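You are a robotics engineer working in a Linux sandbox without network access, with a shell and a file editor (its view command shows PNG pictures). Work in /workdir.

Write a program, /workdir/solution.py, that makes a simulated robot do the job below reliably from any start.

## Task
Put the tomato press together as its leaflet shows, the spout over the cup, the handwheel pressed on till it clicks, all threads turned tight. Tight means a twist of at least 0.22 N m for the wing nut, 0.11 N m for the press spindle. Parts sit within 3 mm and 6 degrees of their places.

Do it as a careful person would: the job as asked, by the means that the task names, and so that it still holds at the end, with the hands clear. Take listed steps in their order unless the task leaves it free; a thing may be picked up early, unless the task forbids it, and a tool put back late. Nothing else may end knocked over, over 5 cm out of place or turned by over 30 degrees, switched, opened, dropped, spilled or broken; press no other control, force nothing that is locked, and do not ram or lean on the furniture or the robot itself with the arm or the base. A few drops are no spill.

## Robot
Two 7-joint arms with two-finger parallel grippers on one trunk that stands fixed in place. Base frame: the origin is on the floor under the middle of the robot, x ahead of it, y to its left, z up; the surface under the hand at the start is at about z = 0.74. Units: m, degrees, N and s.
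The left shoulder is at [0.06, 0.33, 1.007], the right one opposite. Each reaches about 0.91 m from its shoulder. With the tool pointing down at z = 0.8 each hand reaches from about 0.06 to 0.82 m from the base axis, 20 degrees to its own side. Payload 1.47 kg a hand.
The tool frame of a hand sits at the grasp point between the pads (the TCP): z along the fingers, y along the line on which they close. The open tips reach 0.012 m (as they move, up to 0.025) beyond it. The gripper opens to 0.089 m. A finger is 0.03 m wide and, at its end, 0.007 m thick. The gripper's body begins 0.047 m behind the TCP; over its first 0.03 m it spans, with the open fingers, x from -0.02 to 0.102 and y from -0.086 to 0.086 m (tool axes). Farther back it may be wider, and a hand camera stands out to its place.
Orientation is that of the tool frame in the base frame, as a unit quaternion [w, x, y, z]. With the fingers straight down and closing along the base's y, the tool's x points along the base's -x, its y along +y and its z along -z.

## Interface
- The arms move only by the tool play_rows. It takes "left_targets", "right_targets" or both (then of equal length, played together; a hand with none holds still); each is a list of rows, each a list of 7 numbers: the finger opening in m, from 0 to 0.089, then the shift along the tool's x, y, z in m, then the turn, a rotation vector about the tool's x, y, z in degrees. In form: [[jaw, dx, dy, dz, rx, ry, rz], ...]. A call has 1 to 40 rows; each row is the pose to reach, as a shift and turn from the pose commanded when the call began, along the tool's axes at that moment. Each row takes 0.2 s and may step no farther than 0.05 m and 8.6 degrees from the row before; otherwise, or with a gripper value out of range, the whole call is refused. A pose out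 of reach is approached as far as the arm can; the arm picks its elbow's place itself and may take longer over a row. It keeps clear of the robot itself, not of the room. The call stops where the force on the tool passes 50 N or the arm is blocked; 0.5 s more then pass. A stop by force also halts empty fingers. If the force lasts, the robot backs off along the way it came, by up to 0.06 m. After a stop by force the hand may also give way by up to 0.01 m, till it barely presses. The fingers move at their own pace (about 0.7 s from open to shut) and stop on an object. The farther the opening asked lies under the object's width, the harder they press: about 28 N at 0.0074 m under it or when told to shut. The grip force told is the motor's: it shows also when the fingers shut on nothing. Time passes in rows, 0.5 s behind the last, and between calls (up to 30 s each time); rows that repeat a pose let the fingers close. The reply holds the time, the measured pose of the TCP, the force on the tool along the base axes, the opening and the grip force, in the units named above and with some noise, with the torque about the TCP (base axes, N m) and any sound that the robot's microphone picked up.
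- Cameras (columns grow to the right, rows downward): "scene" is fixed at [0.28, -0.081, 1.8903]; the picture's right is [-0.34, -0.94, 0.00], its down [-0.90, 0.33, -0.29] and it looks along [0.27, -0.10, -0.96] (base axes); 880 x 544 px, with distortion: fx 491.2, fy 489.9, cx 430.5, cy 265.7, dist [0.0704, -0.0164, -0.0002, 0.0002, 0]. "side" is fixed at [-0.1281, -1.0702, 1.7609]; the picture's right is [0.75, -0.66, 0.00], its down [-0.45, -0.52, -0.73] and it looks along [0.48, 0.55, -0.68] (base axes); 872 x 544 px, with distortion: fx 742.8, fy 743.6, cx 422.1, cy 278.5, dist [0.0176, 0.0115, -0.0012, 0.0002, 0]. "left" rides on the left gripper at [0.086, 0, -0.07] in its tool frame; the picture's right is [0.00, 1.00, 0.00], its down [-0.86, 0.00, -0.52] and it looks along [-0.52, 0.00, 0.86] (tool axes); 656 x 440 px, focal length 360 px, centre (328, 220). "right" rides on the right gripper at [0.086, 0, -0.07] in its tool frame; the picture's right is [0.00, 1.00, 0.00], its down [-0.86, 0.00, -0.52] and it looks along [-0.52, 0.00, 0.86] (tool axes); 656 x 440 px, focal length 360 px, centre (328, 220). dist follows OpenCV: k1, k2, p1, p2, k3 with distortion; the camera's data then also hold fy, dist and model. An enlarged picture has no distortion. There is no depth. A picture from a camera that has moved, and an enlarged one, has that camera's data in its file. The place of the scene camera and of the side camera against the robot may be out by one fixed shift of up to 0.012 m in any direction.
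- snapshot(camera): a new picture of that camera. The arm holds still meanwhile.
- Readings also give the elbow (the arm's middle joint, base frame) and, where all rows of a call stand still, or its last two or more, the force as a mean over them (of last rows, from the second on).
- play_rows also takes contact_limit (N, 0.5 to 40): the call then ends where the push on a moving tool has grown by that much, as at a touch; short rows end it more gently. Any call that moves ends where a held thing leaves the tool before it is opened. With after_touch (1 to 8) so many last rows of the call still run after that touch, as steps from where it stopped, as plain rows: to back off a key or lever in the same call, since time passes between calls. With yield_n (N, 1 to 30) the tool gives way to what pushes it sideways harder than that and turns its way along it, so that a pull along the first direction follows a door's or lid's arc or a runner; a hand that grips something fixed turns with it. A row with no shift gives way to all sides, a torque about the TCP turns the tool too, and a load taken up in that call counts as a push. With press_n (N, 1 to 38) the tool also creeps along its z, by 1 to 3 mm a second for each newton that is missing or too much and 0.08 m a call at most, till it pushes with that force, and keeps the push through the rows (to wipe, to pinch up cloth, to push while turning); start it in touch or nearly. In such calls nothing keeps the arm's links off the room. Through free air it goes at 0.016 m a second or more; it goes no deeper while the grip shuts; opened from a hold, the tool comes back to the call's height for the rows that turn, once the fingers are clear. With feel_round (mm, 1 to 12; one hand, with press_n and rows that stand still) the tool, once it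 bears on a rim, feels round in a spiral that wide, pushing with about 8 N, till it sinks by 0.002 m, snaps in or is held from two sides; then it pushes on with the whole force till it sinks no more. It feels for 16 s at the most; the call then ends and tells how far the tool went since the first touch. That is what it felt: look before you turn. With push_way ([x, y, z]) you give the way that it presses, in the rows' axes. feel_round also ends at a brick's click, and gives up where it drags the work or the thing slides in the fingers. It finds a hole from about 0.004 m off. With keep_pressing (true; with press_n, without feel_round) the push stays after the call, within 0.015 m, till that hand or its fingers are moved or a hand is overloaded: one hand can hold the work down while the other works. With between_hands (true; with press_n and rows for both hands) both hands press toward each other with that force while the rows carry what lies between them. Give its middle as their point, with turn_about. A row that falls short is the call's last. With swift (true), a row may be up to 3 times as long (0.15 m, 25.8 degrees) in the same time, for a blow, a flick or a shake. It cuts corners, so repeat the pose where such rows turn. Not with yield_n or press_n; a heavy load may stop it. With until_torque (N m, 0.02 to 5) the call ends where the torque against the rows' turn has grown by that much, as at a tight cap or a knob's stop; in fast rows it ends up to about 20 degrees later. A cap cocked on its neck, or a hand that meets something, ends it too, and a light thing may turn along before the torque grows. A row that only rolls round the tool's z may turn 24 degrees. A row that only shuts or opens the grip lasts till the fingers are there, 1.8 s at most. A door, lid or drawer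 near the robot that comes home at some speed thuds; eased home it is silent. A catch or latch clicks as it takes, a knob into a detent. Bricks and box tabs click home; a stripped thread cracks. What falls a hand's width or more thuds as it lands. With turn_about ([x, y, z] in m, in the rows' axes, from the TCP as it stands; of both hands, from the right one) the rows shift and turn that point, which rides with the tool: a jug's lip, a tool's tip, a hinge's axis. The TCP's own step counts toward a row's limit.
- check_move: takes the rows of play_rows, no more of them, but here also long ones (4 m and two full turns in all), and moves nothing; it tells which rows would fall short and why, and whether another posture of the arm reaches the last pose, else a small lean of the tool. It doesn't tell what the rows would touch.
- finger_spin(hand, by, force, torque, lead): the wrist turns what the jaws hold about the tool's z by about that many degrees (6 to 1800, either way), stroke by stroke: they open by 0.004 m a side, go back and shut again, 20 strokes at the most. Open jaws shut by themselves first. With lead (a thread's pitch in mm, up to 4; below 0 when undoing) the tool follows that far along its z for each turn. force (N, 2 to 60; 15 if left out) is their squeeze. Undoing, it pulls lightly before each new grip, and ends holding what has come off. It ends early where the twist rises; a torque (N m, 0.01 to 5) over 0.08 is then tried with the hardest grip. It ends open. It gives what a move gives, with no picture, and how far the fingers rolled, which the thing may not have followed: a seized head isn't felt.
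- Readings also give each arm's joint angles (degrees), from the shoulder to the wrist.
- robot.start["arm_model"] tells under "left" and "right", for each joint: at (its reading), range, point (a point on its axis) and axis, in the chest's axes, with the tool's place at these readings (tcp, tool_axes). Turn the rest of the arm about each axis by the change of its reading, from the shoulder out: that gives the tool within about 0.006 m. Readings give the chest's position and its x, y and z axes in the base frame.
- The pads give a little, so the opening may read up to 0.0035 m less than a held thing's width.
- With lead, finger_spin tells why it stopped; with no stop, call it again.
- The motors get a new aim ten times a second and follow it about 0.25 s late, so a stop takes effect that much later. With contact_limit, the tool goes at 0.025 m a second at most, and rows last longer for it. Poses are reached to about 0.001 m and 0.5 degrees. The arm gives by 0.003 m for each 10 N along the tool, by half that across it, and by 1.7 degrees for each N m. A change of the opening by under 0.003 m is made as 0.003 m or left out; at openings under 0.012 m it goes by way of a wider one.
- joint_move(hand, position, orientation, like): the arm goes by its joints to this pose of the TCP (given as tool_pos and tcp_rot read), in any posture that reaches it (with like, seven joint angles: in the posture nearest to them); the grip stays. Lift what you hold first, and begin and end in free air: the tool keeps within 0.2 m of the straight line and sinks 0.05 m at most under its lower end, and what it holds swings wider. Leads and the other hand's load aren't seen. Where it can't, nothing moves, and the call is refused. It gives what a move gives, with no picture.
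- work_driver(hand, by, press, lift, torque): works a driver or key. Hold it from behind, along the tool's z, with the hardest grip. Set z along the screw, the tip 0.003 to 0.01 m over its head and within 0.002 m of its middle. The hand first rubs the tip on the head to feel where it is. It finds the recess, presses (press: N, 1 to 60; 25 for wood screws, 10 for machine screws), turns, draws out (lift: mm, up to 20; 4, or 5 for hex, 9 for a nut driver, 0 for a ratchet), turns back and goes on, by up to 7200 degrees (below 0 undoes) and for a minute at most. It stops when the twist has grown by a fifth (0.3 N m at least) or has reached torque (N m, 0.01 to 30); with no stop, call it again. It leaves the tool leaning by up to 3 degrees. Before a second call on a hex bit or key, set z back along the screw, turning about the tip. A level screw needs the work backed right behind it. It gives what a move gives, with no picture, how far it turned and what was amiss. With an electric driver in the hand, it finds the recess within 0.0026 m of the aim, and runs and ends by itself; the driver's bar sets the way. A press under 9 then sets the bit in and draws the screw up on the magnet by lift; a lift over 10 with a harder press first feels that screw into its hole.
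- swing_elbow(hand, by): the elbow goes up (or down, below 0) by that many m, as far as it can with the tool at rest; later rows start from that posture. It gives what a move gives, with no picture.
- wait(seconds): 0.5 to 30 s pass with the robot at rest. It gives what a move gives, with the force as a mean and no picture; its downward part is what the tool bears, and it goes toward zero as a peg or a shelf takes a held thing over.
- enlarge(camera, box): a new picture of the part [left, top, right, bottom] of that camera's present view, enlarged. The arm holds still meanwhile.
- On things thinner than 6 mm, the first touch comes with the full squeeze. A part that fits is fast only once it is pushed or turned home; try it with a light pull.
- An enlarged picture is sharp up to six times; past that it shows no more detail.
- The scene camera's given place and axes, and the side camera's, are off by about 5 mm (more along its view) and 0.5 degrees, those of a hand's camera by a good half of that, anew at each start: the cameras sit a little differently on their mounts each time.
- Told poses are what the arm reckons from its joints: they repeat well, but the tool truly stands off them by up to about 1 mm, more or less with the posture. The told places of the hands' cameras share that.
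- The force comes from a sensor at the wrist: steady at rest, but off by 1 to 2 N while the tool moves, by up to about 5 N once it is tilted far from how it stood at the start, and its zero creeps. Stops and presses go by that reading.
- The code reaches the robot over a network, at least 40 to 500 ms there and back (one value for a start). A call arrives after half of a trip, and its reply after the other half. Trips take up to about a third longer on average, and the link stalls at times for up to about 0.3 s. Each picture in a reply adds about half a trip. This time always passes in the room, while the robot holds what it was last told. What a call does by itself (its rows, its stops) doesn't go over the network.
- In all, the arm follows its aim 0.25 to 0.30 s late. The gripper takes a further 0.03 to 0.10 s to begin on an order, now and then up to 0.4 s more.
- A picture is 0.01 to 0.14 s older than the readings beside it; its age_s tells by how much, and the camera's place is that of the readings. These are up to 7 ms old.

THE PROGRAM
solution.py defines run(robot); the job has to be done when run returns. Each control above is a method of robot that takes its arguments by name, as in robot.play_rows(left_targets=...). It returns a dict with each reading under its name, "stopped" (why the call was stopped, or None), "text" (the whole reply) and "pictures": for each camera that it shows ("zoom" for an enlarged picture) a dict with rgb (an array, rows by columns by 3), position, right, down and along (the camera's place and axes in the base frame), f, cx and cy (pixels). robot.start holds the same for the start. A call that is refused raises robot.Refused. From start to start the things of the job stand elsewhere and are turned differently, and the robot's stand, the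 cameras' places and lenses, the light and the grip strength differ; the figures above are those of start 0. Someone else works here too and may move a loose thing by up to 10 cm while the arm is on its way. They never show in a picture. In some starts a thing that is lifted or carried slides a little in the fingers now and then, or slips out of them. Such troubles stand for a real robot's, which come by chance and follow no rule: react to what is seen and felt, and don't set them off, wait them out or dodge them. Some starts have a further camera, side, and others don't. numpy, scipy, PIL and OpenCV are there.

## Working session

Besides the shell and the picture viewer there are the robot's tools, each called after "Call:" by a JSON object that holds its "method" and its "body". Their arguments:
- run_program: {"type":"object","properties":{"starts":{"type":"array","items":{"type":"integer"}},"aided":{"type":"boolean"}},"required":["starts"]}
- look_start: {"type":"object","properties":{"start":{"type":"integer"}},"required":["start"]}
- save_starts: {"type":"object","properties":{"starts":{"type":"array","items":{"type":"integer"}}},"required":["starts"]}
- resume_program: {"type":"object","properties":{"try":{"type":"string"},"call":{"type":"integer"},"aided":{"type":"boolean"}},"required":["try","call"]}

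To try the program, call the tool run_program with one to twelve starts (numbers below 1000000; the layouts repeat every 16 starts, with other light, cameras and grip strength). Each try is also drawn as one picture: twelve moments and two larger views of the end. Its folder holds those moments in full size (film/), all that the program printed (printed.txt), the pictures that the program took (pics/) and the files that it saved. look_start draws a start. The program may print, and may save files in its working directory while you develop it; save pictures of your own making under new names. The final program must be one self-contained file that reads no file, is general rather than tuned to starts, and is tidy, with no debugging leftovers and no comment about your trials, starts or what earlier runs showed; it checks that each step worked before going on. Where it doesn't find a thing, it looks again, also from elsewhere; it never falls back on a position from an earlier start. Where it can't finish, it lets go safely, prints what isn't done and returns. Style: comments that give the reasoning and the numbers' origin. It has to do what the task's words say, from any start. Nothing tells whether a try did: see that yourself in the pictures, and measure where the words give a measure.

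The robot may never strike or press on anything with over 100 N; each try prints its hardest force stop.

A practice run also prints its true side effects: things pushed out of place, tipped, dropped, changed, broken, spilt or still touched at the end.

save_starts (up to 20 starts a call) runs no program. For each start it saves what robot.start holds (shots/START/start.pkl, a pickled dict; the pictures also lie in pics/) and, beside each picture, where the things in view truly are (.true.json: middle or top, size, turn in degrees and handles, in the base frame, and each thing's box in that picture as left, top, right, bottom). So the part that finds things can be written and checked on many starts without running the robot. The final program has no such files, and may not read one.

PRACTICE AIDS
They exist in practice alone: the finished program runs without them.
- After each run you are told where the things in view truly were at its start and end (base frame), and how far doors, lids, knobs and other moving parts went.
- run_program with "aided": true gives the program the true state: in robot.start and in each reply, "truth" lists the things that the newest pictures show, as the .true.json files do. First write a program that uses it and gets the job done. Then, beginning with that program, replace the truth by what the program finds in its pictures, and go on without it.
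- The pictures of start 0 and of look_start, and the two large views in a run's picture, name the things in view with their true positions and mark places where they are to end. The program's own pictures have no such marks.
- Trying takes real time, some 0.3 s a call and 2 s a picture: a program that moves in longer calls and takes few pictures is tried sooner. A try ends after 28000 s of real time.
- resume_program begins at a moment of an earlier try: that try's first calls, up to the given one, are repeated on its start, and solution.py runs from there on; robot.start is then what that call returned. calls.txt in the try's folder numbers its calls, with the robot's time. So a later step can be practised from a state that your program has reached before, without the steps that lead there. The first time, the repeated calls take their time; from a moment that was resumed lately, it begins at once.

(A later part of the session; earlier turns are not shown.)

```bash
cd /workdir; cat src/e_plan.py
```

```text
# ---------------------------------------------------------------------------------------------
# Planning. Once the base is found, the world frame is its frame: x away from the robot, y along
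# the line of the rods.
# ---------------------------------------------------------------------------------------------
WORK_AREA = np.array([350, 570])   # half sizes of this job's share of the bench
LIFT = 35.0      # this much higher, the fingers are clear of the part in any grip
RELEASE = 5.0    # the jaws open by this much to let go
FIRST_TURN = 15  # a threaded part has to be turned at least this far either way of its goal before it is let go
EASY = 6.0       # a plan of this cost, from tilt, stretch and tight room, is good enough not to look for a detour
# The table, the wall behind it, and room for whatever the neighbours keep on either side.
ROOM = [block((-380, 400), (-2000, 580), (-100, 0)), block((390, 600), (-2000, 2000), (0, 1500)),
        block((-200, 400), (590, 2000), (0, 130)), block((130, 400), (-2000, -610), (0, 330))]


class Obstacles:
    def __init__(self, parts, solids=()):
        solids = [*solids, *((part.pose @ solid[0], *solid[1:]) for part in parts for solid in part.kind.solids)]
        frames, self.half, self.radius, self.bore = (np.array(column, float) for column in zip(*solids))
        self.frames = inv(frames)

    def clearance(self, balls):
        """The least distance between any of the balls (x, y, z, radius) and any solid."""
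        local = self.frames[:, :3, :3] @ balls[:, :3].T + self.frames[:, :3, 3:]
        x, y, z = (abs(local) - self.half[..., None]).transpose(1, 0, 2)

        def combined(a, b):
            return np.hypot(np.maximum(a, 0), np.maximum(b, 0)) + np.minimum(np.maximum(a, b), 0)

        across = np.maximum(combined(x, y) - self.radius[:, None], self.bore[:, None] - np.hypot(x, y))
        return (combined(across, z) - balls[:, 3]).min()


@dataclass
class Move:
    cost: float
    hand: 'Hand'
    grip: Grip
    start: np.ndarray         # the part's pose when taken and when put down, each turned about
    goal: np.ndarray = None   # its own axis the way that suits the hand
    drag: tuple = None        # length and turn, if the part is slid rather than carried
    aside: bool = False       # it only goes to another place on the table


def alike(kind, frame):
    """All the poses in which the part is the same as at `frame`, in steps of 15 degrees for round ones."""
    ends = [frame, frame @ pose(2 * kind.middle, (0, 180, 0))] if kind is TUBE else [frame]
    return [end @ upright(yaw=yaw) for end in ends for yaw in range(0, 360, kind.repeat or 15)]


def turned_rests(kind, rest, step=None):
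    """The rest pose at all yaws that differ; by default in steps that move the part's far points by 3 mm."""
    span = 360 if 3 < lean_of(rest) < 177 else kind.repeat or 1
    return [upright(yaw=yaw) @ rest for yaw in np.arange(0, span, step or min(10, np.degrees(3 / kind.radius)))]


def easiest(hand, kind, grip, frames, opening, hover, others, budget, spin=0):
    """Of the poses `frames` of a part, the one where the hand holds it most easily, and can also
    turn it by `spin` either way: (cost, pose) or None."""
    ranked = []
    for frame in frames:
        tools = [frame @ upright(yaw=angle) @ grip.tool for angle in sorted({0, spin, -spin}, key=abs)]
        if lean_of(tools[0]) > 117:
            slack = min(hand.reach_left(raised(tool, height)) for tool in tools for height in (0, hover))
            twist = max(abs(hand.twist(tool)) for tool in tools)
            if slack > 2 and twist < 150:
                cost = 4 * (1 + tools[0][2, 2]) + max(0, 1 - slack / 25) ** 2 + (twist / 200) ** 2
                ranked.append((cost + EASY * hand.mishaps_at(tools[0]), frame, tools))
    gripper, best = gripper_balls(opening, tip_length(grip.width)), None
    table = Obstacles([], ROOM)
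    for cost, frame, tools in sorted(ranked, key=lambda entry: entry[0]):
        if cost >= budget:
            break
        balls = placed_balls(tools[0], gripper)
        # The table and the part itself are known to a few tenths of a mm; other things deserve a wider berth.
        if table.clearance(balls) < 1 or Obstacles([Part(kind, frame)]).clearance(balls) < 0.7:
            continue
        balls = np.vstack([placed_balls(tool, gripper) for tool in tools])
        postures = [hand.posture(tool) for tool in tools] if others.clearance(balls) > 0.5 else [None]
        if any(joints is None for joints in postures):
            continue
        arm_room = min(others.clearance(hand.arm_balls(joints)) for joints in postures)
        cost += 2 * max(0, 1 - arm_room / 30) ** 2
        if arm_room > 10 and cost < budget:
            # The way in and out is straight up, and the pan and the beam overhang what lies beside the press.
            room = others.clearance(np.vstack([balls + (0, 0, height, 0) for height in range(0, 130, 10)]))
            cost += 2 * max(0, 1 - room / 8) ** 2
            if room > 0.5 and cost < budget:
                best, budget = (cost, frame), cost
    return best


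def ways_to_take(hands, part, grips, obstacles):
    """The easiest moves without a goal for each grip and hand, the easiest first."""
    kind, moves = part.kind, []
    starts = alike(kind, part.pose)
    for grip, hand in itertools.product(sorted(grips, key=lambda grip: grip.cost), hands):
        # Ways far worse than the best can still be the only ones that suit the goal, but there is a limit.
        budget = min([move.cost + 6 for move in moves] + [20]) - grip.cost
        take = easiest(hand, kind, grip, starts, grip.gap, LIFT, obstacles, budget)
        if take:
            moves.append(Move(grip.cost + take[0], hand, grip, take[1]))
    return sorted(moves, key=lambda move: move.cost)


def completed(takes, kind, goals, hover, obstacles, spin=0):
    """The easiest of `takes` that can also lower the part from `hover` above one of `goals`, or None."""
    best, goals = None, [frame for goal in goals for frame in alike(kind, goal)]
    for take in takes:
        budget = (best.cost if best else 25) - take.cost
        put = budget > 0 and easiest(take.hand, kind, take.grip, goals, take.grip.width + RELEASE, hover, obstacles,
                                     budget, spin)
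        if put:
            best = Move(take.cost + put[0], take.hand, take.grip, take.start, put[1])
    return best


def plan_move(hands, part, goals, hover, others):
    """The easiest way for one hand to take the part and mount it, or None."""
    obstacles, grips = Obstacles(others), [grip for grip in part.kind.grips if grip.final]
    spin = FIRST_TURN if part.kind in (NUT, SPINDLE) else 0
    return completed(ways_to_take(hands, part, grips, obstacles), part.kind, goals, hover, obstacles, spin)


def free_spots(kind, rest, obstacles):
    """Places on the table between the robot and the press for a part lying like this: (cost, pose), the best first."""
    spots = []
    for x, y, frame in itertools.product(range(-320, -60, 30), range(-450, 451, 30), turned_rests(kind, rest, 45)):
        spot = shifted(frame, (x, y, 0))
        balls = placed_balls(spot, kind.outline)
        room = obstacles.clearance(balls * (1, 1, 0, 1) + (0, 0, 5, 0))
        if room > 15 and (abs(balls[:, :2]) < WORK_AREA).all():
            spots.append((max(0, 60 - room) / 20 + np.hypot(x + 220, y) / 200, spot))
    return sorted(spots, key=lambda entry: entry[0])


def plan_stopover(hands, part, goals, hover, others):
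    """A move to a free spot of the table from where the part can be mounted, or None.

    It serves to change hands, to trade a cramped or far-reaching grip for a proper one, or to stand a
    fallen part up. One that lies upside down takes two such moves."""
    kind, obstacles, best = part.kind, Obstacles(others), None
    takes = ways_to_take(hands, part, kind.grips, obstacles)
    for lean in kind.rests if takes else ():
        for cost, spot in free_spots(kind, kind.lying(lean), obstacles)[:60]:
            there = completed(takes, kind, [spot], LIFT, obstacles)
            onward = there and plan_move(hands, Part(kind, spot), goals, hover, others)
            if there and (onward or lean < lean_of(part.pose) - 45):
                there.cost, there.aside = there.cost + cost + (onward.cost if onward else EASY), True
                best = there if best is None or there.cost < best.cost else best
            if best and best.cost < takes[0].cost + cost + EASY + 3 * (lean_of(part.pose) > 45):
                break
        if best:
            return best
    return None


def trailing(take, length, turn):
    """The beam's poses as its gripped end is drawn `length` mm, `turn` degrees off its axis, and it swings in behind."""
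    end = take.start @ upright(0, take.grip.tool[1, 3])
    way = upright(yaw=turn)[:3, :3] @ unit(end[:3, 3] - take.start[:3, 3])
    return [shifted(end @ upright(yaw=turn * share), way * length * share) @ inv(end) @ take.start
            for share in np.linspace(0, 1, int(length / 15))[1:]]


def plan_drag(hands, part, goals, hover, others):
    """A way to slide the beam out of a gap, to where a hand can take it by its middle, or None."""
    obstacles = Obstacles(others)
    takes = ways_to_take(hands, part, BEAM_DRAGS, obstacles)
    # The best grip at either end for either hand: the others would meet the same things on the way.
    takes = {(take.hand, round(take.start[1, 1] * np.sign(take.grip.tool[1, 3]))): take for take in takes[::-1]}.values()
    best = None
    for take, turn, length in itertools.product(takes, (0, 15, -15, 30, -30, 45, -45), (120, 170, 240, 320)):
        hand, grip, cost = take.hand, take.grip, take.cost + length / 300
        path = trailing(take, length, turn)
        balls = np.vstack([BEAM.outline, placed_balls(grip.tool, gripper_balls(grip.gap, tip_length(grip.width)))])
        if best and cost > best.cost or min(hand.reach_left(frame @ grip.tool) for frame in path) < 2:
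            continue
        room = min(obstacles.clearance(placed_balls(frame, balls)) - min(5, k) for k, frame in enumerate(path))
        joints = [hand.posture(frame @ grip.tool) for frame in path[::2]] if room > 0 else [None]
        if all(q is not None and obstacles.clearance(hand.arm_balls(q)) > 15 for q in joints):
            onward = plan_move(hands, Part(BEAM, path[-1]), goals, hover, others)
            if onward and (best is None or cost + onward.cost < best.cost):
                best = Move(cost + onward.cost, hand, grip, take.start, path[-1], (length, turn), True)
    return best


def plan_next(hands, part, goals, hover, others):
    """The next move with this part: straight to its place, or aside first if that is easier. None if there is neither."""
    moves = []
    for planner in (plan_move, plan_drag, plan_stopover) if part.kind is BEAM else (plan_move, plan_stopover):
        if all(move.cost > EASY and not move.aside for move in moves):
            moves += filter(None, [planner(hands, part, goals, hover, others)])
    return min(moves, key=lambda move: move.cost + 2 * move.aside, default=None)
```

```bash
cd /workdir; cat src/f_hand.py
```

```text
# ---------------------------------------------------------------------------------------------
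# One arm: its moves and its pictures.
# ---------------------------------------------------------------------------------------------
OPEN = 89.0
CLUTTER_TOP = 150.0   # over all that lies loose: a tube in the rack ends at 126


class Trouble(Exception):
    """Something did not go as planned; the message says what was seen or felt."""


def between(start, end, pace):
    """Poses along a straight line, `pace` mm and 7.5 degrees apart at most (a row may turn by 8.6)."""
    step = inv(start) @ end
    count = int(np.ceil(max(norm(step[:3, 3]) / pace, norm(turn_vector(step)) / 7.5, 0.5)))
    return [start @ pose(step[:3, 3] * k / count, turn_vector(step) * k / count) for k in range(1, count + 1)]


def aimed_at(point, distance, turn, above_axis=0.0):
    """The tool pose with this orientation that has `point` in the picture's middle, or so many degrees over it."""
    ray = pose(turn=(above_axis, 0, 0))[:3, 2]
    return shifted(pose(turn=turn[:3, :3]), point - turn[:3, :3] @ apply(CAMERA_MOUNT, distance * ray))


class Hand:
    """One arm with its gripper and camera. Its poses are in the world frame."""

    def __init__(self, robot, side):
        self.robot, self.side = robot, side
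        self.sign = 1 if side == 'left' else -1
        self.to_world = np.eye(4)       # from the frame that this arm's readings are in
        self.mount_error = np.eye(4)    # from the camera's true pose to its told one
        self.table_colour = np.zeros(3)
        self.jaws = OPEN                # the opening asked for
        self.load = np.zeros((0, 4))    # what it holds, as balls in the tool frame
        self.heard = ''                 # the sounds told in its replies
        self.mishaps = []               # poses at which a grip or a fit has failed
        picture = robot.start['pictures'][side]
        self.focal, self.size = picture['f'], np.array(picture['rgb'].shape[1::-1])
        self.read(robot.start)

    def read(self, reply):
        def reading(name):
            return np.array(reply[f'{self.side}_{name}'], float)

        self.told = pose(from_metres(reading('tool_pos')), Rotation.from_quat(np.roll(reading('tcp_rot'), -1)).as_matrix())
        self.joints, self.opening = reading('joint angles'), float(reading('width')) * 1000
        self.force, self.torque = reading('ft_force'), reading('ft_torque')
        self.heard += str(reply.get('heard', ''))
        self.reply = reply  #DBG
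        return reply.get('stopped')

    @property
    def pose(self):
        return self.to_world @ self.told

    @property
    def shoulder(self):
        return apply(self.to_world, SHOULDERS[self.side])

    @property
    def home(self):
        """Out to its own side, off the table and out of the other arm's way."""
        return self.to_world @ shifted(tool_turn(50 * self.sign), (250, 560 * self.sign, 360))

    def reach_left(self, tool):
        return reach_left(self.side, inv(self.to_world) @ tool)

    def posture(self, tool):
        return posture(self.side, inv(self.to_world) @ tool)

    def bearing(self, point):
        return heading(point - self.shoulder)

    def twist(self, tool):
        """About what the last joint has to turn by; it ends at 175, where the camera faces the shoulder."""
        return wrap(heading(tool[:3, 1]) + 90 - self.bearing(tool[:3, 3]))

    def mishaps_at(self, tool):
        changes = [inv(mishap) @ tool for mishap in self.mishaps]
        return sum(norm(change[:3, 3]) < 20 and norm(turn_vector(change)) < 25 for change in changes)

    def arm_balls(self, joints):
        return placed_balls(self.to_world, arm_balls(self.side, joints))

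    def balls(self):
        return np.vstack([gripper_balls(round(self.opening), round(tip_length(self.opening))), self.load])

    def within_reach(self, tool, slack=10):
        """The pose, drawn toward the shoulder till the arm has that much stretch left."""
        for _ in range(20):
            missing = slack - self.reach_left(tool)
            if missing > 0.1:
                tool = shifted(tool, -missing * direction(self.bearing(tool[:3, 3])))
        return tool

    def over(self, tips, opening, roll=0.0):
        """The pose with the finger tips at this point and the fingers down, rolled clockwise by `roll`.
        At the top of the press the arm is at full stretch, and may have to lean them out by a few degrees."""
        for lean in np.arange(0, 20, 0.5):
            tool = pose(tips + 4 * UP) @ tool_turn(self.bearing(tips), lean) @ upright(z=4 - tip_length(opening), yaw=roll)
            if self.reach_left(tool) > 6:
                break
        return tool

    def play(self, rows, **options):
        """Play rows of (shift, turn) along the tool's axes. Returns why the robot stopped, or None."""
        rows = [[self.jaws / 1000, *np.divide(row[:3], 1000), *row[3:]] for row in rows]
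        stopped = self.read(self.robot.play_rows(**{f'{self.side}_targets': np.array(rows).tolist()}, **options))
        if stopped and 'left the tool' in stopped:
            log(stopped[:80], 'of', len(rows), 'at', self.pose[:3, 3].round())  #DBG
            raise Trouble(f'the part slipped out of the {self.side} hand')
        return stopped

    def rest(self, rows, **options):
        return self.play(np.zeros((rows, 6)), **options)

    def pushing(self, force, way=-UP):
        """The options that keep up a push, by default straight down."""
        return dict(press_n=force, push_way=(way @ self.pose[:3, :3]).tolist())

    def holds(self, width):
        """The pads give by up to 3.5 mm; on nothing the jaws close by all the 8 mm that they are told to."""
        return max(1.5, width - 4) < self.opening < width + 3

    def move(self, *goals, pace=40, hold=0, **options):
        """Go straight from pose to pose, `pace` mm a row, and rest for `hold` rows.

        Rows count from the pose last commanded. Reckoning them from the measured pose instead takes
        out whatever the arm has sagged or stuck by."""
        poses = [step for a, b in zip((self.pose, *goals), goals) for step in between(a, b, pace)] + [goals[-1]] * hold
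        for first in range(0, len(poses), 22):   # so a call turns by less than half a turn
            if first and norm((self.pose - poses[first - 1])[:3, 3]) > 9:
                raise Trouble(f'the {self.side} arm fell short of its path')
            steps = inv(self.pose) @ np.array(poses[first:first + 22])
            stopped = self.play([(*step[:3, 3], *turn_vector(step)) for step in steps], **options)
            if stopped:
                return stopped
        return None

    def go(self, *goals, **how):
        """A move through free air, where any stop is trouble."""
        stopped = self.move(*goals, **how)
        if stopped:
            raise Trouble(f'the {self.side} arm stopped: {stopped}')

    def settle(self, goal, pace=10, within=0.35):
        """Get to a pose nearby as exactly as the joints' friction lets it: to about 0.3 mm."""
        for _ in range(3):
            self.go(goal, pace=pace, hold=2)
            miss = inv(goal) @ self.pose
            if max(norm(miss[:3, 3]), 1.4 * norm(turn_vector(miss))) < within:
                return
        if norm(miss[:3, 3]) > 2.5:
            raise Trouble(f'the {self.side} arm stays {norm(miss[:3, 3]):.0f} mm off its aim')

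    def roll(self, angle, pace=22.5, **options):
        """Roll clockwise about the tool's axis; such rows may turn by 24 degrees."""
        angles = np.linspace(0, angle, int(abs(angle) / (pace + 0.1)) + 2)[1:]
        return self.play([(0, 0, 0, 0, 0, each) for each in (*angles, angle)], **options)

    def tighten(self, torque):
        """Roll on by up to 48 degrees, till the torque reads this much. Under load single readings
        scatter by 0.06 N m, so a high one is checked against three more."""
        for _ in range(16):
            self.roll(3)
            readings = [self.torque[2]]
            while np.mean(readings) > torque:
                if len(readings) == 4:
                    log('  tightened', readings)  #DBG
                    return True
                self.rest(1)
                readings.append(self.torque[2])
            log('  tighten', readings)  #DBG
        return False

    def set_jaws(self, opening):
        self.jaws = float(np.clip(opening, 0, OPEN))
        self.rest(2)

    def swing_to(self, goal):
        """Go by the joints, into the posture that the plans assume."""
        told, joints = inv(self.to_world) @ goal, self.posture(goal)
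        self.read(self.robot.joint_move(
            hand=self.side, position=((told[:3, 3] + TABLE_Z * UP) / 1000).tolist(), like=joints.tolist(),
            orientation=np.roll(Rotation.from_matrix(told[:3, :3]).as_quat(), 1).tolist()))

    def mind_elbow(self, goal, obstacles):
        """Rows let the elbow drift aside. Raise it if the forearm would then come close to something at `goal`."""
        balls = placed_balls(pose((goal - self.pose)[:3, 3]), self.arm_balls(self.joints))
        if obstacles.clearance(balls) < 35:
            self.read(self.robot.swing_elbow(hand=self.side, by=0.15))
            log(f'  elbow {obstacles.clearance(balls):.0f} ->', obstacles.clearance(placed_balls(pose((goal - self.pose)[:3, 3]), self.arm_balls(self.joints))), self.joints, self.posture(self.pose))  #DBG

    def arc(self, start, end, pace):
        """Poses from one to the other that circle the shoulder and keep the last joint off its end."""
        def polar(tool):
            offset = tool[:3, 3] - self.shoulder
            local = upright(yaw=-heading(offset)) @ tool
            swing = unit(np.cross(-UP, local[:3, 2])) * (180 - lean_of(local))
            return np.array([heading(offset), norm(offset[:2]), offset[2], yaw_of(pose(turn=-swing) @ local), *swing])

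        a, b = polar(start), polar(end)
        change = b - a
        length = np.hypot(np.radians(change[0]) * max(a[1], b[1]), norm(change[1:3]))
        count = int(np.ceil(max(length / pace, (abs(change[0] + change[3]) + norm(change[4:])) / 7, 0.5)))
        return [pose(self.shoulder) @ upright(yaw=p[0]) @ pose((p[1], 0, p[2]), p[4:]) @ tool_turn(p[3])
                for p in np.linspace(a, b, count + 1)[1:]]

    def travel(self, goal, obstacles, feel=False):
        """Up, across and down to `goal`, at the lowest height that passes everything by 25 mm.
        With `feel` it goes slowly and stops at a touch, in case a thing has been put in its way."""
        start, balls, pace = self.pose, self.balls(), 30 if len(self.load) else 38
        ends = [placed_balls(tool, balls) for tool in (start, goal)]
        floor = max(start[2, 3], goal[2, 3])
        if norm((goal - start)[:2, 3]) > 100:
            # Things may have been moved since they were seen, so long ways lead over all of them.
            floor = max(floor, *(CLUTTER_TOP + tool[2, 3] - end[:, 2].min() for tool, end in zip((start, goal), ends)))
        slack = min(10, self.reach_left(start), self.reach_left(goal))
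        paths = []
        for height in np.arange(floor, floor + 300, 25):
            corners = [start, *(raised(tool, height - tool[2, 3]) for tool in (start, goal)), goal]
            path = [self.within_reach(tool, slack) for a, b in zip(corners, corners[1:]) if not np.allclose(a, b)
                    for tool in self.arc(a, b, pace)]
            lack = 0.0
            for tool in path:
                # Straight over either end the way is as free as the end itself, however tight that is.
                here = placed_balls(tool, balls)
                margin = min(25, *(norm((here - end)[:, :2]).max() - 3 for end in ends))
                if margin > 0:
                    joints = self.posture(tool)
                    here = here if joints is None else np.vstack([here, self.arm_balls(joints)])
                    lack = max(lack, margin / 2 + max(margin - 12.5, 0) - obstacles.clearance(here))
            paths.append((lack, path))
            if not lack:
                break
        lack, path = min(paths, key=lambda entry: entry[0])
        if lack > 20:
            raise Trouble(f'there is no free way for the {self.side} arm')
        self.go(*path, goal, hold=1, **(dict(contact_limit=8) if feel else {}))
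        log(f'  travel {self.side} {goal[:3, 3].round()} top {max(t[2, 3] for t in [goal] + path):.0f} lack {lack:.0f} miss {(self.pose - goal)[:3, 3].round(1)} slack {self.reach_left(goal):.0f} elbow {forward(self.side, self.joints)[0][2, 3]:.0f}/{0 if self.posture(goal) is None else forward(self.side, self.posture(goal))[0][2, 3]:.0f} armroom {obstacles.clearance(self.arm_balls(self.joints)):.0f} q7 {self.joints[6]:.0f}')  #DBG

    def picture(self, box=None):
        if box is None:
            return View(self.robot.snapshot(camera=self.side)['pictures'][self.side], self)
        return View(self.robot.enlarge(camera=self.side, box=[int(edge) for edge in box])['pictures']['zoom'], self)

    def close_up(self, points, margin):
        """An enlarged picture of these points and `margin` mm round them; past 6 times it gains nothing."""
        local = apply(inv(self.pose @ CAMERA_MOUNT), points)
        depth = np.maximum(local[:, 2:], 20)
        low, high = (np.clip((local[:, :2] + side * margin) / depth * self.focal + self.size / 2, 0, self.size)
                     for side in (-1, 1))
        low, high = low.min(0), high.max(0)
        size = self.size * np.clip(((high - low) / self.size).max(), 1 / 6, 1)
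        corner = np.clip((low + high - size) / 2, 0, self.size - size)
        return self.picture([*corner, *(corner + size)])

    def quarters(self):
        """The whole view in four enlarged pictures, which overlap so that no rim is lost on a seam."""
        size = 0.54 * self.size
        corners = np.array([(0, 0), (1, 0), (0, 1), (1, 1)]) * (self.size - size)
        return [self.picture([*corner, *(corner + size)]) for corner in corners]
```

```bash
cd /workdir; cat src/g_find.py
```

```text
# ---------------------------------------------------------------------------------------------
# What is where on the bench.
# ---------------------------------------------------------------------------------------------
TOPS = (0.0, 11.0, 21.5)   # what a part may come to lie on: the table, the base plate and the rack
SURE_SHARE = 0.85          # no wrong lie of a part has this share of its edges in the right places


def paint_of(views, kind, frame):
    """'red', 'yellow', 'grey' or 'wood', from the hue of the part's faces against that of the table.

    Measured so, red paint lies over 0.8 in the red channel, the yellow pad under -1.2 in the blue
    one, and steel, white and black have about 0.85 more blue than red; the limits lie halfway."""
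    inward = 0.3 * (lean_of(frame) > 45)   # seen from the side, a rim is the part's very outline
    points = apply(frame, kind.face[:, :3] * (1 - inward) + kind.middle * inward)
    hues = np.vstack([sample(view.colour, view.project(points[shown])) - view.hand.table_colour
                      for view in views if (shown := view.shows(points)).any()] or [np.zeros(3)])
    _, red, blue = np.median(hues, 0)
    return 'red' if red > 0.55 and blue > -0.8 else 'yellow' if blue < -0.7 else 'grey' if blue - red > 0.3 else 'wood'


def fit_resting(views, kind, frame, reaches):
    """Measure a part that keeps its height and its lean: (pose, share)."""
    middle = apply(frame, kind.middle)
    about_middle = shifted(frame, -middle)
    turns = kind.repeat or lean_of(frame) > 0
    return fit(views, kind.edges_at(frame),
               lambda x: upright(*(middle + (x[0], x[1], 0)), x[2] if turns else 0) @ about_middle, (5, 5, 8), reaches)


def fit_freely(views, kind, frame):
    """Measure a part that may lie any way, in pictures from several sides: (pose, share)."""
    middle = apply(frame, kind.middle)
    about_middle = shifted(frame, -middle)
    frame, share = fit(views, kind.all_edges, lambda x: pose(middle + x[:3], x[3:]) @ about_middle, (5, 5, 5, 10, 10, 10),
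                       (4, 3, 2, 1.2, 0.7, 0.5, 0.4))
    middle, lean = apply(frame, kind.middle), lean_of(frame)
    if not kind.repeat:   # a round part's y is made level, so that grips can close along it
        frame = upright(*middle, heading(frame[:3, 2])) @ pose(turn=(0, lean, 0)) @ pose(-kind.middle)
    # Within the pictures' error of 2 mm it is taken to rest flat, which is known more exactly.
    for rest in (kind.lying(each, top) for each in (kind.rests[0], 180) for top in (kind.shelf, 0)):
        if np.hypot(np.radians(lean - lean_of(rest)) * kind.radius, middle[2] - apply(rest, kind.middle)[2]) < 2:
            yaw = heading(frame[:3, 1]) - 90
            return fit_resting(views, kind, upright(*middle[:2], 0, yaw) @ rest, (1, 0.6, 0.4))[0], share
    return frame, share


def pad_edges(opening):
    """The end and the far side of both pads, in the tool frame."""
    y, z = opening / 2, tip_length(opening) - 1.25
    return both_sides(line((11, y, z), (-11, y, z), step=0.7), line((-14.45, y, z - 4), (-14.45, y, z - 26), step=0.7))


def fit_camera(hand, views, of_pads):
    """Work out how the camera really sits on the gripper, and return the base's pose in this arm's readings.

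    From afar a shift of the camera looks much like a turn, which leaves it up to 1 mm off. The pads
    are near and tell the shift; the turn about them is then found from the base once more."""
    pivot = pose(apply(inv(CAMERA_MOUNT), (0, 0, 0)))
    base, tool = np.eye(4), hand.to_world @ of_pads.told @ inv(CAMERA_MOUNT)

    def base_for(x):
        hand.mount_error = mount @ pivot @ pose(x[4:7], x[7:]) @ inv(pivot)
        return upright(*x[:4]) @ base

    def tool_for(x):
        hand.mount_error = mount @ pose(x)
        return tool

    mount = hand.mount_error
    base, share = fit(views, BASE.edges, base_for, (5, 5, 2, 1, 4, 4, 4, 0.3, 0.3, 0.3), (9, 7, 7, 5, 4, 3, 2, 1.2, 0.7, 0.5))
    log('calibrated', hand.side, share, base[:3, 3], yaw_of(base), hand.mount_error[:3, 3], turn_vector(hand.mount_error))  #DBG
    mount = hand.mount_error
    _, pad_share = fit([of_pads], pad_edges(of_pads.opening), tool_for, (2, 2, 2), (2, 1.2, 0.7, 0.4, 0.2))
    mount = hand.mount_error
    base, share = fit(views, BASE.edges, base_for, (2, 2, 2, 1, 0.03, 0.03, 0.03, 0.3, 0.3, 0.3))
    log('   with pads', pad_share, share, base[:3, 3], yaw_of(base), hand.mount_error[:3, 3], turn_vector(hand.mount_error))  #DBG
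    if share < 0.3 or pad_share < 0.4:
        hand.mount_error = np.eye(4)
        raise Trouble(f'the {hand.side} camera does not make out the base and the fingers')
    return base


class Bench:
    """The things seen so far, and the ways to find them with the hands' cameras."""

    def __init__(self, robot):
        self.hands = [Hand(robot, side) for side in ('left', 'right')]
        self.parts = []

    def others(self, part):
        return [other for other in self.parts if other is not part]

    def obstacles(self, but=None):
        return Obstacles(self.others(but), ROOM)

    def park(self, hand):
        if norm((hand.pose - hand.home)[:3, 3]) > 20:
            hand.travel(hand.home, self.obstacles())

    def make_room_for(self, hand):
        for other in self.hands:
            if other is not hand:
                self.park(other)

    def nearer_hand(self, part):
        hand = min(self.hands, key=lambda each: norm(part.middle - each.shoulder))
        self.make_room_for(hand)
        return hand

    def find_base(self):
        """Find the base in a wide picture; its frame becomes the world frame."""
        # The wrists may start at the end of their range. They unwind high enough to clear the rods
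        # and the leaflet even if the joints' way sinks by the 50 mm that it may.
        for hand in self.hands:
            hand.go(raised(hand.pose, max(0, 350 - hand.pose[2, 3])))
        for hand in self.hands:
            hand.swing_to(hand.home)
        unknown = Obstacles([], [block((280, 2000), (-2000, 2000), (0, 290))])
        for (x, y), hand in itertools.product(((600, 100), (480, 250)), self.hands):
            hand.travel(hand.within_reach(aimed_at((x, y * hand.sign, 500), 0, tool_turn(0, 35))), unknown)
            view = hand.picture()
            hand.table_colour = np.median(view.colour[::4, ::4], (0, 1))
            sweep = Sweep([view], (x, 0), np.array([350, 500]), 3)
            for score, frame in sweep.peaks(BASE.edges[::2], turned_rests(BASE, np.eye(4))[::2], 3, 60):
                frame, share = fit_resting([view], BASE, frame, (6, 4, 3, 2))
                log('base?', score, share, frame[:3, 3], yaw_of(frame), paint_of([view], BASE, frame))  #DBG
                if score > BASE.score and paint_of([view], BASE, frame) == BASE.paint:
                    for each in self.hands:
                        each.to_world = inv(frame)
                    self.parts = [Part(BASE, np.eye(4), mounted=True)]
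                    return
            hand.travel(hand.home, unknown)
        raise Trouble('the base of the press is nowhere to be seen')

    def calibrate(self, hand):
        """Measure the base from six sides; the fits of rod and hole leave about 1 mm for all errors."""
        self.make_room_for(hand)
        target, views = np.array([-20, 0, 100.0]), []
        bearing = hand.bearing(target)
        for yaw, tilt, side in ((0, 0, 0), (-80, 25, 0), (-40, 40, 30), (0, 50, 0), (40, 40, -30), (80, 25, 0)):
            turn = upright(yaw=side) @ pose(turn=(0, -tilt, 0)) @ tool_turn(yaw - side)
            for more_tilt in range(0, 61, 5):
                tool = aimed_at(target, 340, upright(yaw=bearing) @ pose(turn=(0, -more_tilt, 0)) @ turn)
                if hand.reach_left(tool) > 10:
                    break
            hand.travel(hand.within_reach(raised(tool, max(0, 260 - tool[2, 3]))), self.obstacles())
            hand.go(hand.pose, hold=1)
            views.append(hand.close_up(BASE.edges[:, :3], 12))
            if not yaw and tilt:   # here the black pads stand out against the table
                of_pads = hand.close_up(apply(hand.pose, pad_edges(hand.opening)[:, :3]), 12)
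        hand.to_world = inv(fit_camera(hand, views, of_pads)) @ hand.to_world

    def overview(self, hand, shift):
        """Pictures straight down from 450 mm over this hand's half of the work area."""
        self.make_room_for(hand)
        views = []
        for x, y in ((-190, 120), (110, 120), (110, 380), (-190, 380)):
            tool = aimed_at((x + shift[0], y * hand.sign + shift[1], 450), 0, tool_turn(0, 31))
            hand.travel(hand.within_reach(tool), self.obstacles())
            hand.go(hand.pose, hold=1)
            views += hand.quarters()
        hand.table_colour = np.median([view.colour[::8, ::8].copy() for view in views], (0, 1, 2))
        return views

    def sightings(self, sweep, views, part, lies, least_score):
        """Poses that a sweep suggests for a part lying in one of these ways, the likeliest first.
        It must have its own colour, and stand on something that is not taken up by another thing."""
        kind, found = part.kind, []
        taken = self.obstacles(part)
        for lie in lies:
            found += sweep.peaks(kind.edges_at(lie)[::2], turned_rests(kind, lie), 6, max(12, kind.radius / 3))
        for score, frame in sorted(found, key=lambda entry: -entry[0]):
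            if score > least_score and taken.clearance(np.append(kind.foot(frame) + 2 * UP, 0)[None]) > 0 \
                    and (len(lies) == 1 or taken.clearance(placed_balls(frame, kind.outline)) < 4) \
                    and paint_of(views, kind, frame) == kind.paint:
                log(f'    {kind.name} score {score:.2f} at {apply(frame, kind.middle).round()} lean {lean_of(frame):.0f}')  #DBG
                yield frame

    def survey(self, views, doubted):
        """Find what is not known yet and lies the way it is laid out."""
        fine, coarse = (Sweep(views, (0, 0), WORK_AREA + 20, cell) for cell in (1.25, 2.5))
        for kind in (LEAFLET, RACK, *LOOSE_KINDS):
            while self.lacks(kind) and kind is not doubted:
                part = Part(kind, kind.usual, mounted=kind in (LEAFLET, RACK))
                frame = next(self.sightings(coarse if kind.radius > 80 else fine, views, part, [kind.usual], kind.score), None)
                if frame is None:
                    break
                part.pose = fit_resting(views, kind, frame, (2.5, 1.5, 1))[0]
                self.parts.append(part)
        log('survey', [(p.kind.name, p.middle[:2].round().tolist(), round(yaw_of(p.pose))) for p in self.parts])  #DBG

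    def lacks(self, kind):
        return sum(part.kind is kind for part in self.parts) < kind.count

    def take_stock(self, views=None, doubted=None):
        """Find all loose things afresh. If some are not seen, look again from other places.
        Those of the doubted kind may have fallen, and count as found only after a close look."""
        for shift in ((0, 0), (-70, -60), (70, 60)):
            views = views or [view for hand in self.hands for view in self.overview(hand, shift)]
            if shift == (0, 0):
                self.parts = [part for part in self.parts if part.mounted]
            self.survey(views, doubted)
            for kind in LOOSE_KINDS:
                while self.lacks(kind) and self.search(part := Part(kind, kind.usual), views, WORK_AREA + 20):
                    self.parts.append(part)
            if not any(self.lacks(kind) for kind in (LEAFLET, RACK, *LOOSE_KINDS)):
                return
            views = None

    def get_bearings(self):
        if not self.parts:
            self.find_base()
        views = []
        for hand in self.hands:
            self.calibrate(hand)
            views += self.overview(hand, (0, 0))
        self.take_stock(views)

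    def view_from(self, hand, point, distance, turn):
        """Bring the camera about `distance` from a point, which then lies in the part of the picture
        that the fingers leave free."""
        obstacles, tool = self.obstacles(), aimed_at(point, distance, turn, 8)
        hand.jaws = OPEN
        balls = gripper_balls(OPEN, tip_length(OPEN))
        for rise in range(0, 300, 15):
            goal = hand.within_reach(raised(tool, rise))
            joints = hand.posture(goal)
            if joints is not None and obstacles.clearance(np.vstack([placed_balls(goal, balls), hand.arm_balls(joints)])) > 25:
                break
        hand.travel(goal, obstacles)
        hand.go(hand.pose, hold=1)

    def inspect(self, part):
        """Measure a loose part from three sides, however it lies. Tells whether it is about where it was."""
        kind, hand, aim = part.kind, self.nearer_hand(part), part.middle
        views = []
        for roll, tilt in ((20, 15), (0, 40), (-20, 15)):
            turn = upright(yaw=hand.bearing(aim)) @ pose(turn=(roll, 0, 0)) @ tool_turn(0, tilt)
            self.view_from(hand, aim, max(175, 2.2 * (kind.radius + 20)), turn)
            views.append(hand.close_up([aim], kind.radius + 20))
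        note('inspect', kind=kind.name, pose=part.pose, others=[(p.kind.name, p.pose) for p in self.others(part)])  #DBG
        frame, share = fit_freely(views, kind, part.pose)
        if share < SURE_SHARE:
            sweep = Sweep(views, aim, kind.radius + 25, 2.0 if kind.radius > 50 else 1.0)
            starts = self.sightings(sweep, views, part, kind.lies({*TOPS, kind.shelf, round(kind.foot(part.pose)[2])}), 0.15)
            fits = [fit_freely(views, kind, start) for start in itertools.islice(starts, 10)]
            frame, share = max((frame, share), *fits, (frame, 0), key=lambda found: found[1])
        log(f'  seen {kind.name} share {share:.2f} moved by {(apply(frame, kind.middle) - aim).round(1)} lean {lean_of(frame):.1f} foot {kind.foot(frame).round(1)}')  #DBG
        shot(views[1], kind, frame, 'look')  #DBG
        if share < 0.8 * kind.score:
            return False
        part.pose = frame
        return norm(part.middle - aim) < 20 or self.inspect(part)   # if farther, the pictures have cut it off

    def search(self, part, views, half):
        """Look closely at the likeliest places for a part that these wide pictures show round its last one."""
        kind, last, tried = part.kind, part.pose, []
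        sweep = Sweep(views, part.middle, half, 2.5 if kind.radius > 50 else 1.25)
        for part.pose in self.sightings(sweep, views, part, kind.lies({*TOPS, kind.shelf}), 0.2):
            if len(tried) < 4 and all(norm((part.middle - place)[:2]) > 20 for place in tried):
                tried.append(part.middle)
                if self.inspect(part):
                    return True
        part.pose = last
        return False

    def locate(self, part):
        """Measure a part where it was, or else search as far round as someone may have moved it, 100 mm."""
        if self.inspect(part):
            return True
        hand, half = self.nearer_hand(part), part.kind.radius + 135
        self.view_from(hand, part.middle, 2.2 * half, tool_turn(hand.bearing(part.middle), 20))
        return self.search(part, hand.quarters(), half)

    def sits(self, hand, part, goal, least_share=0.3):
        """See whether the part sits within 3 mm of `goal`, from up to three sides, and note it if so."""
        kind, middle = part.kind, apply(goal, part.kind.middle)
        for swing in (0, 60, -60):
            self.view_from(hand, middle, max(175, 2.5 * kind.radius), tool_turn(hand.bearing(middle) + swing, 20))
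            view = hand.close_up(apply(goal, kind.edges[:, :3]), 8)
            turns = range(0, 180, 10) if kind is NUT else (0,)
            frame, share = max((fit_resting([view], kind, goal @ upright(yaw=turn), (3, 2, 1.2, 0.7, 0.4)) for turn in turns),
                               key=lambda found: found[1])
            log(f' mounted {kind.name} share {share:.2f} off {(frame - goal)[:3, 3].round(1)} yaw {wrap(yaw_of(frame) - yaw_of(goal)):.1f}')  #DBG
            shot(view, kind, frame, 'done')  #DBG
            if share > least_share and norm((frame - goal)[:3, 3]) < 3:
                part.pose, part.mounted = frame, True
                return True
        return False
```

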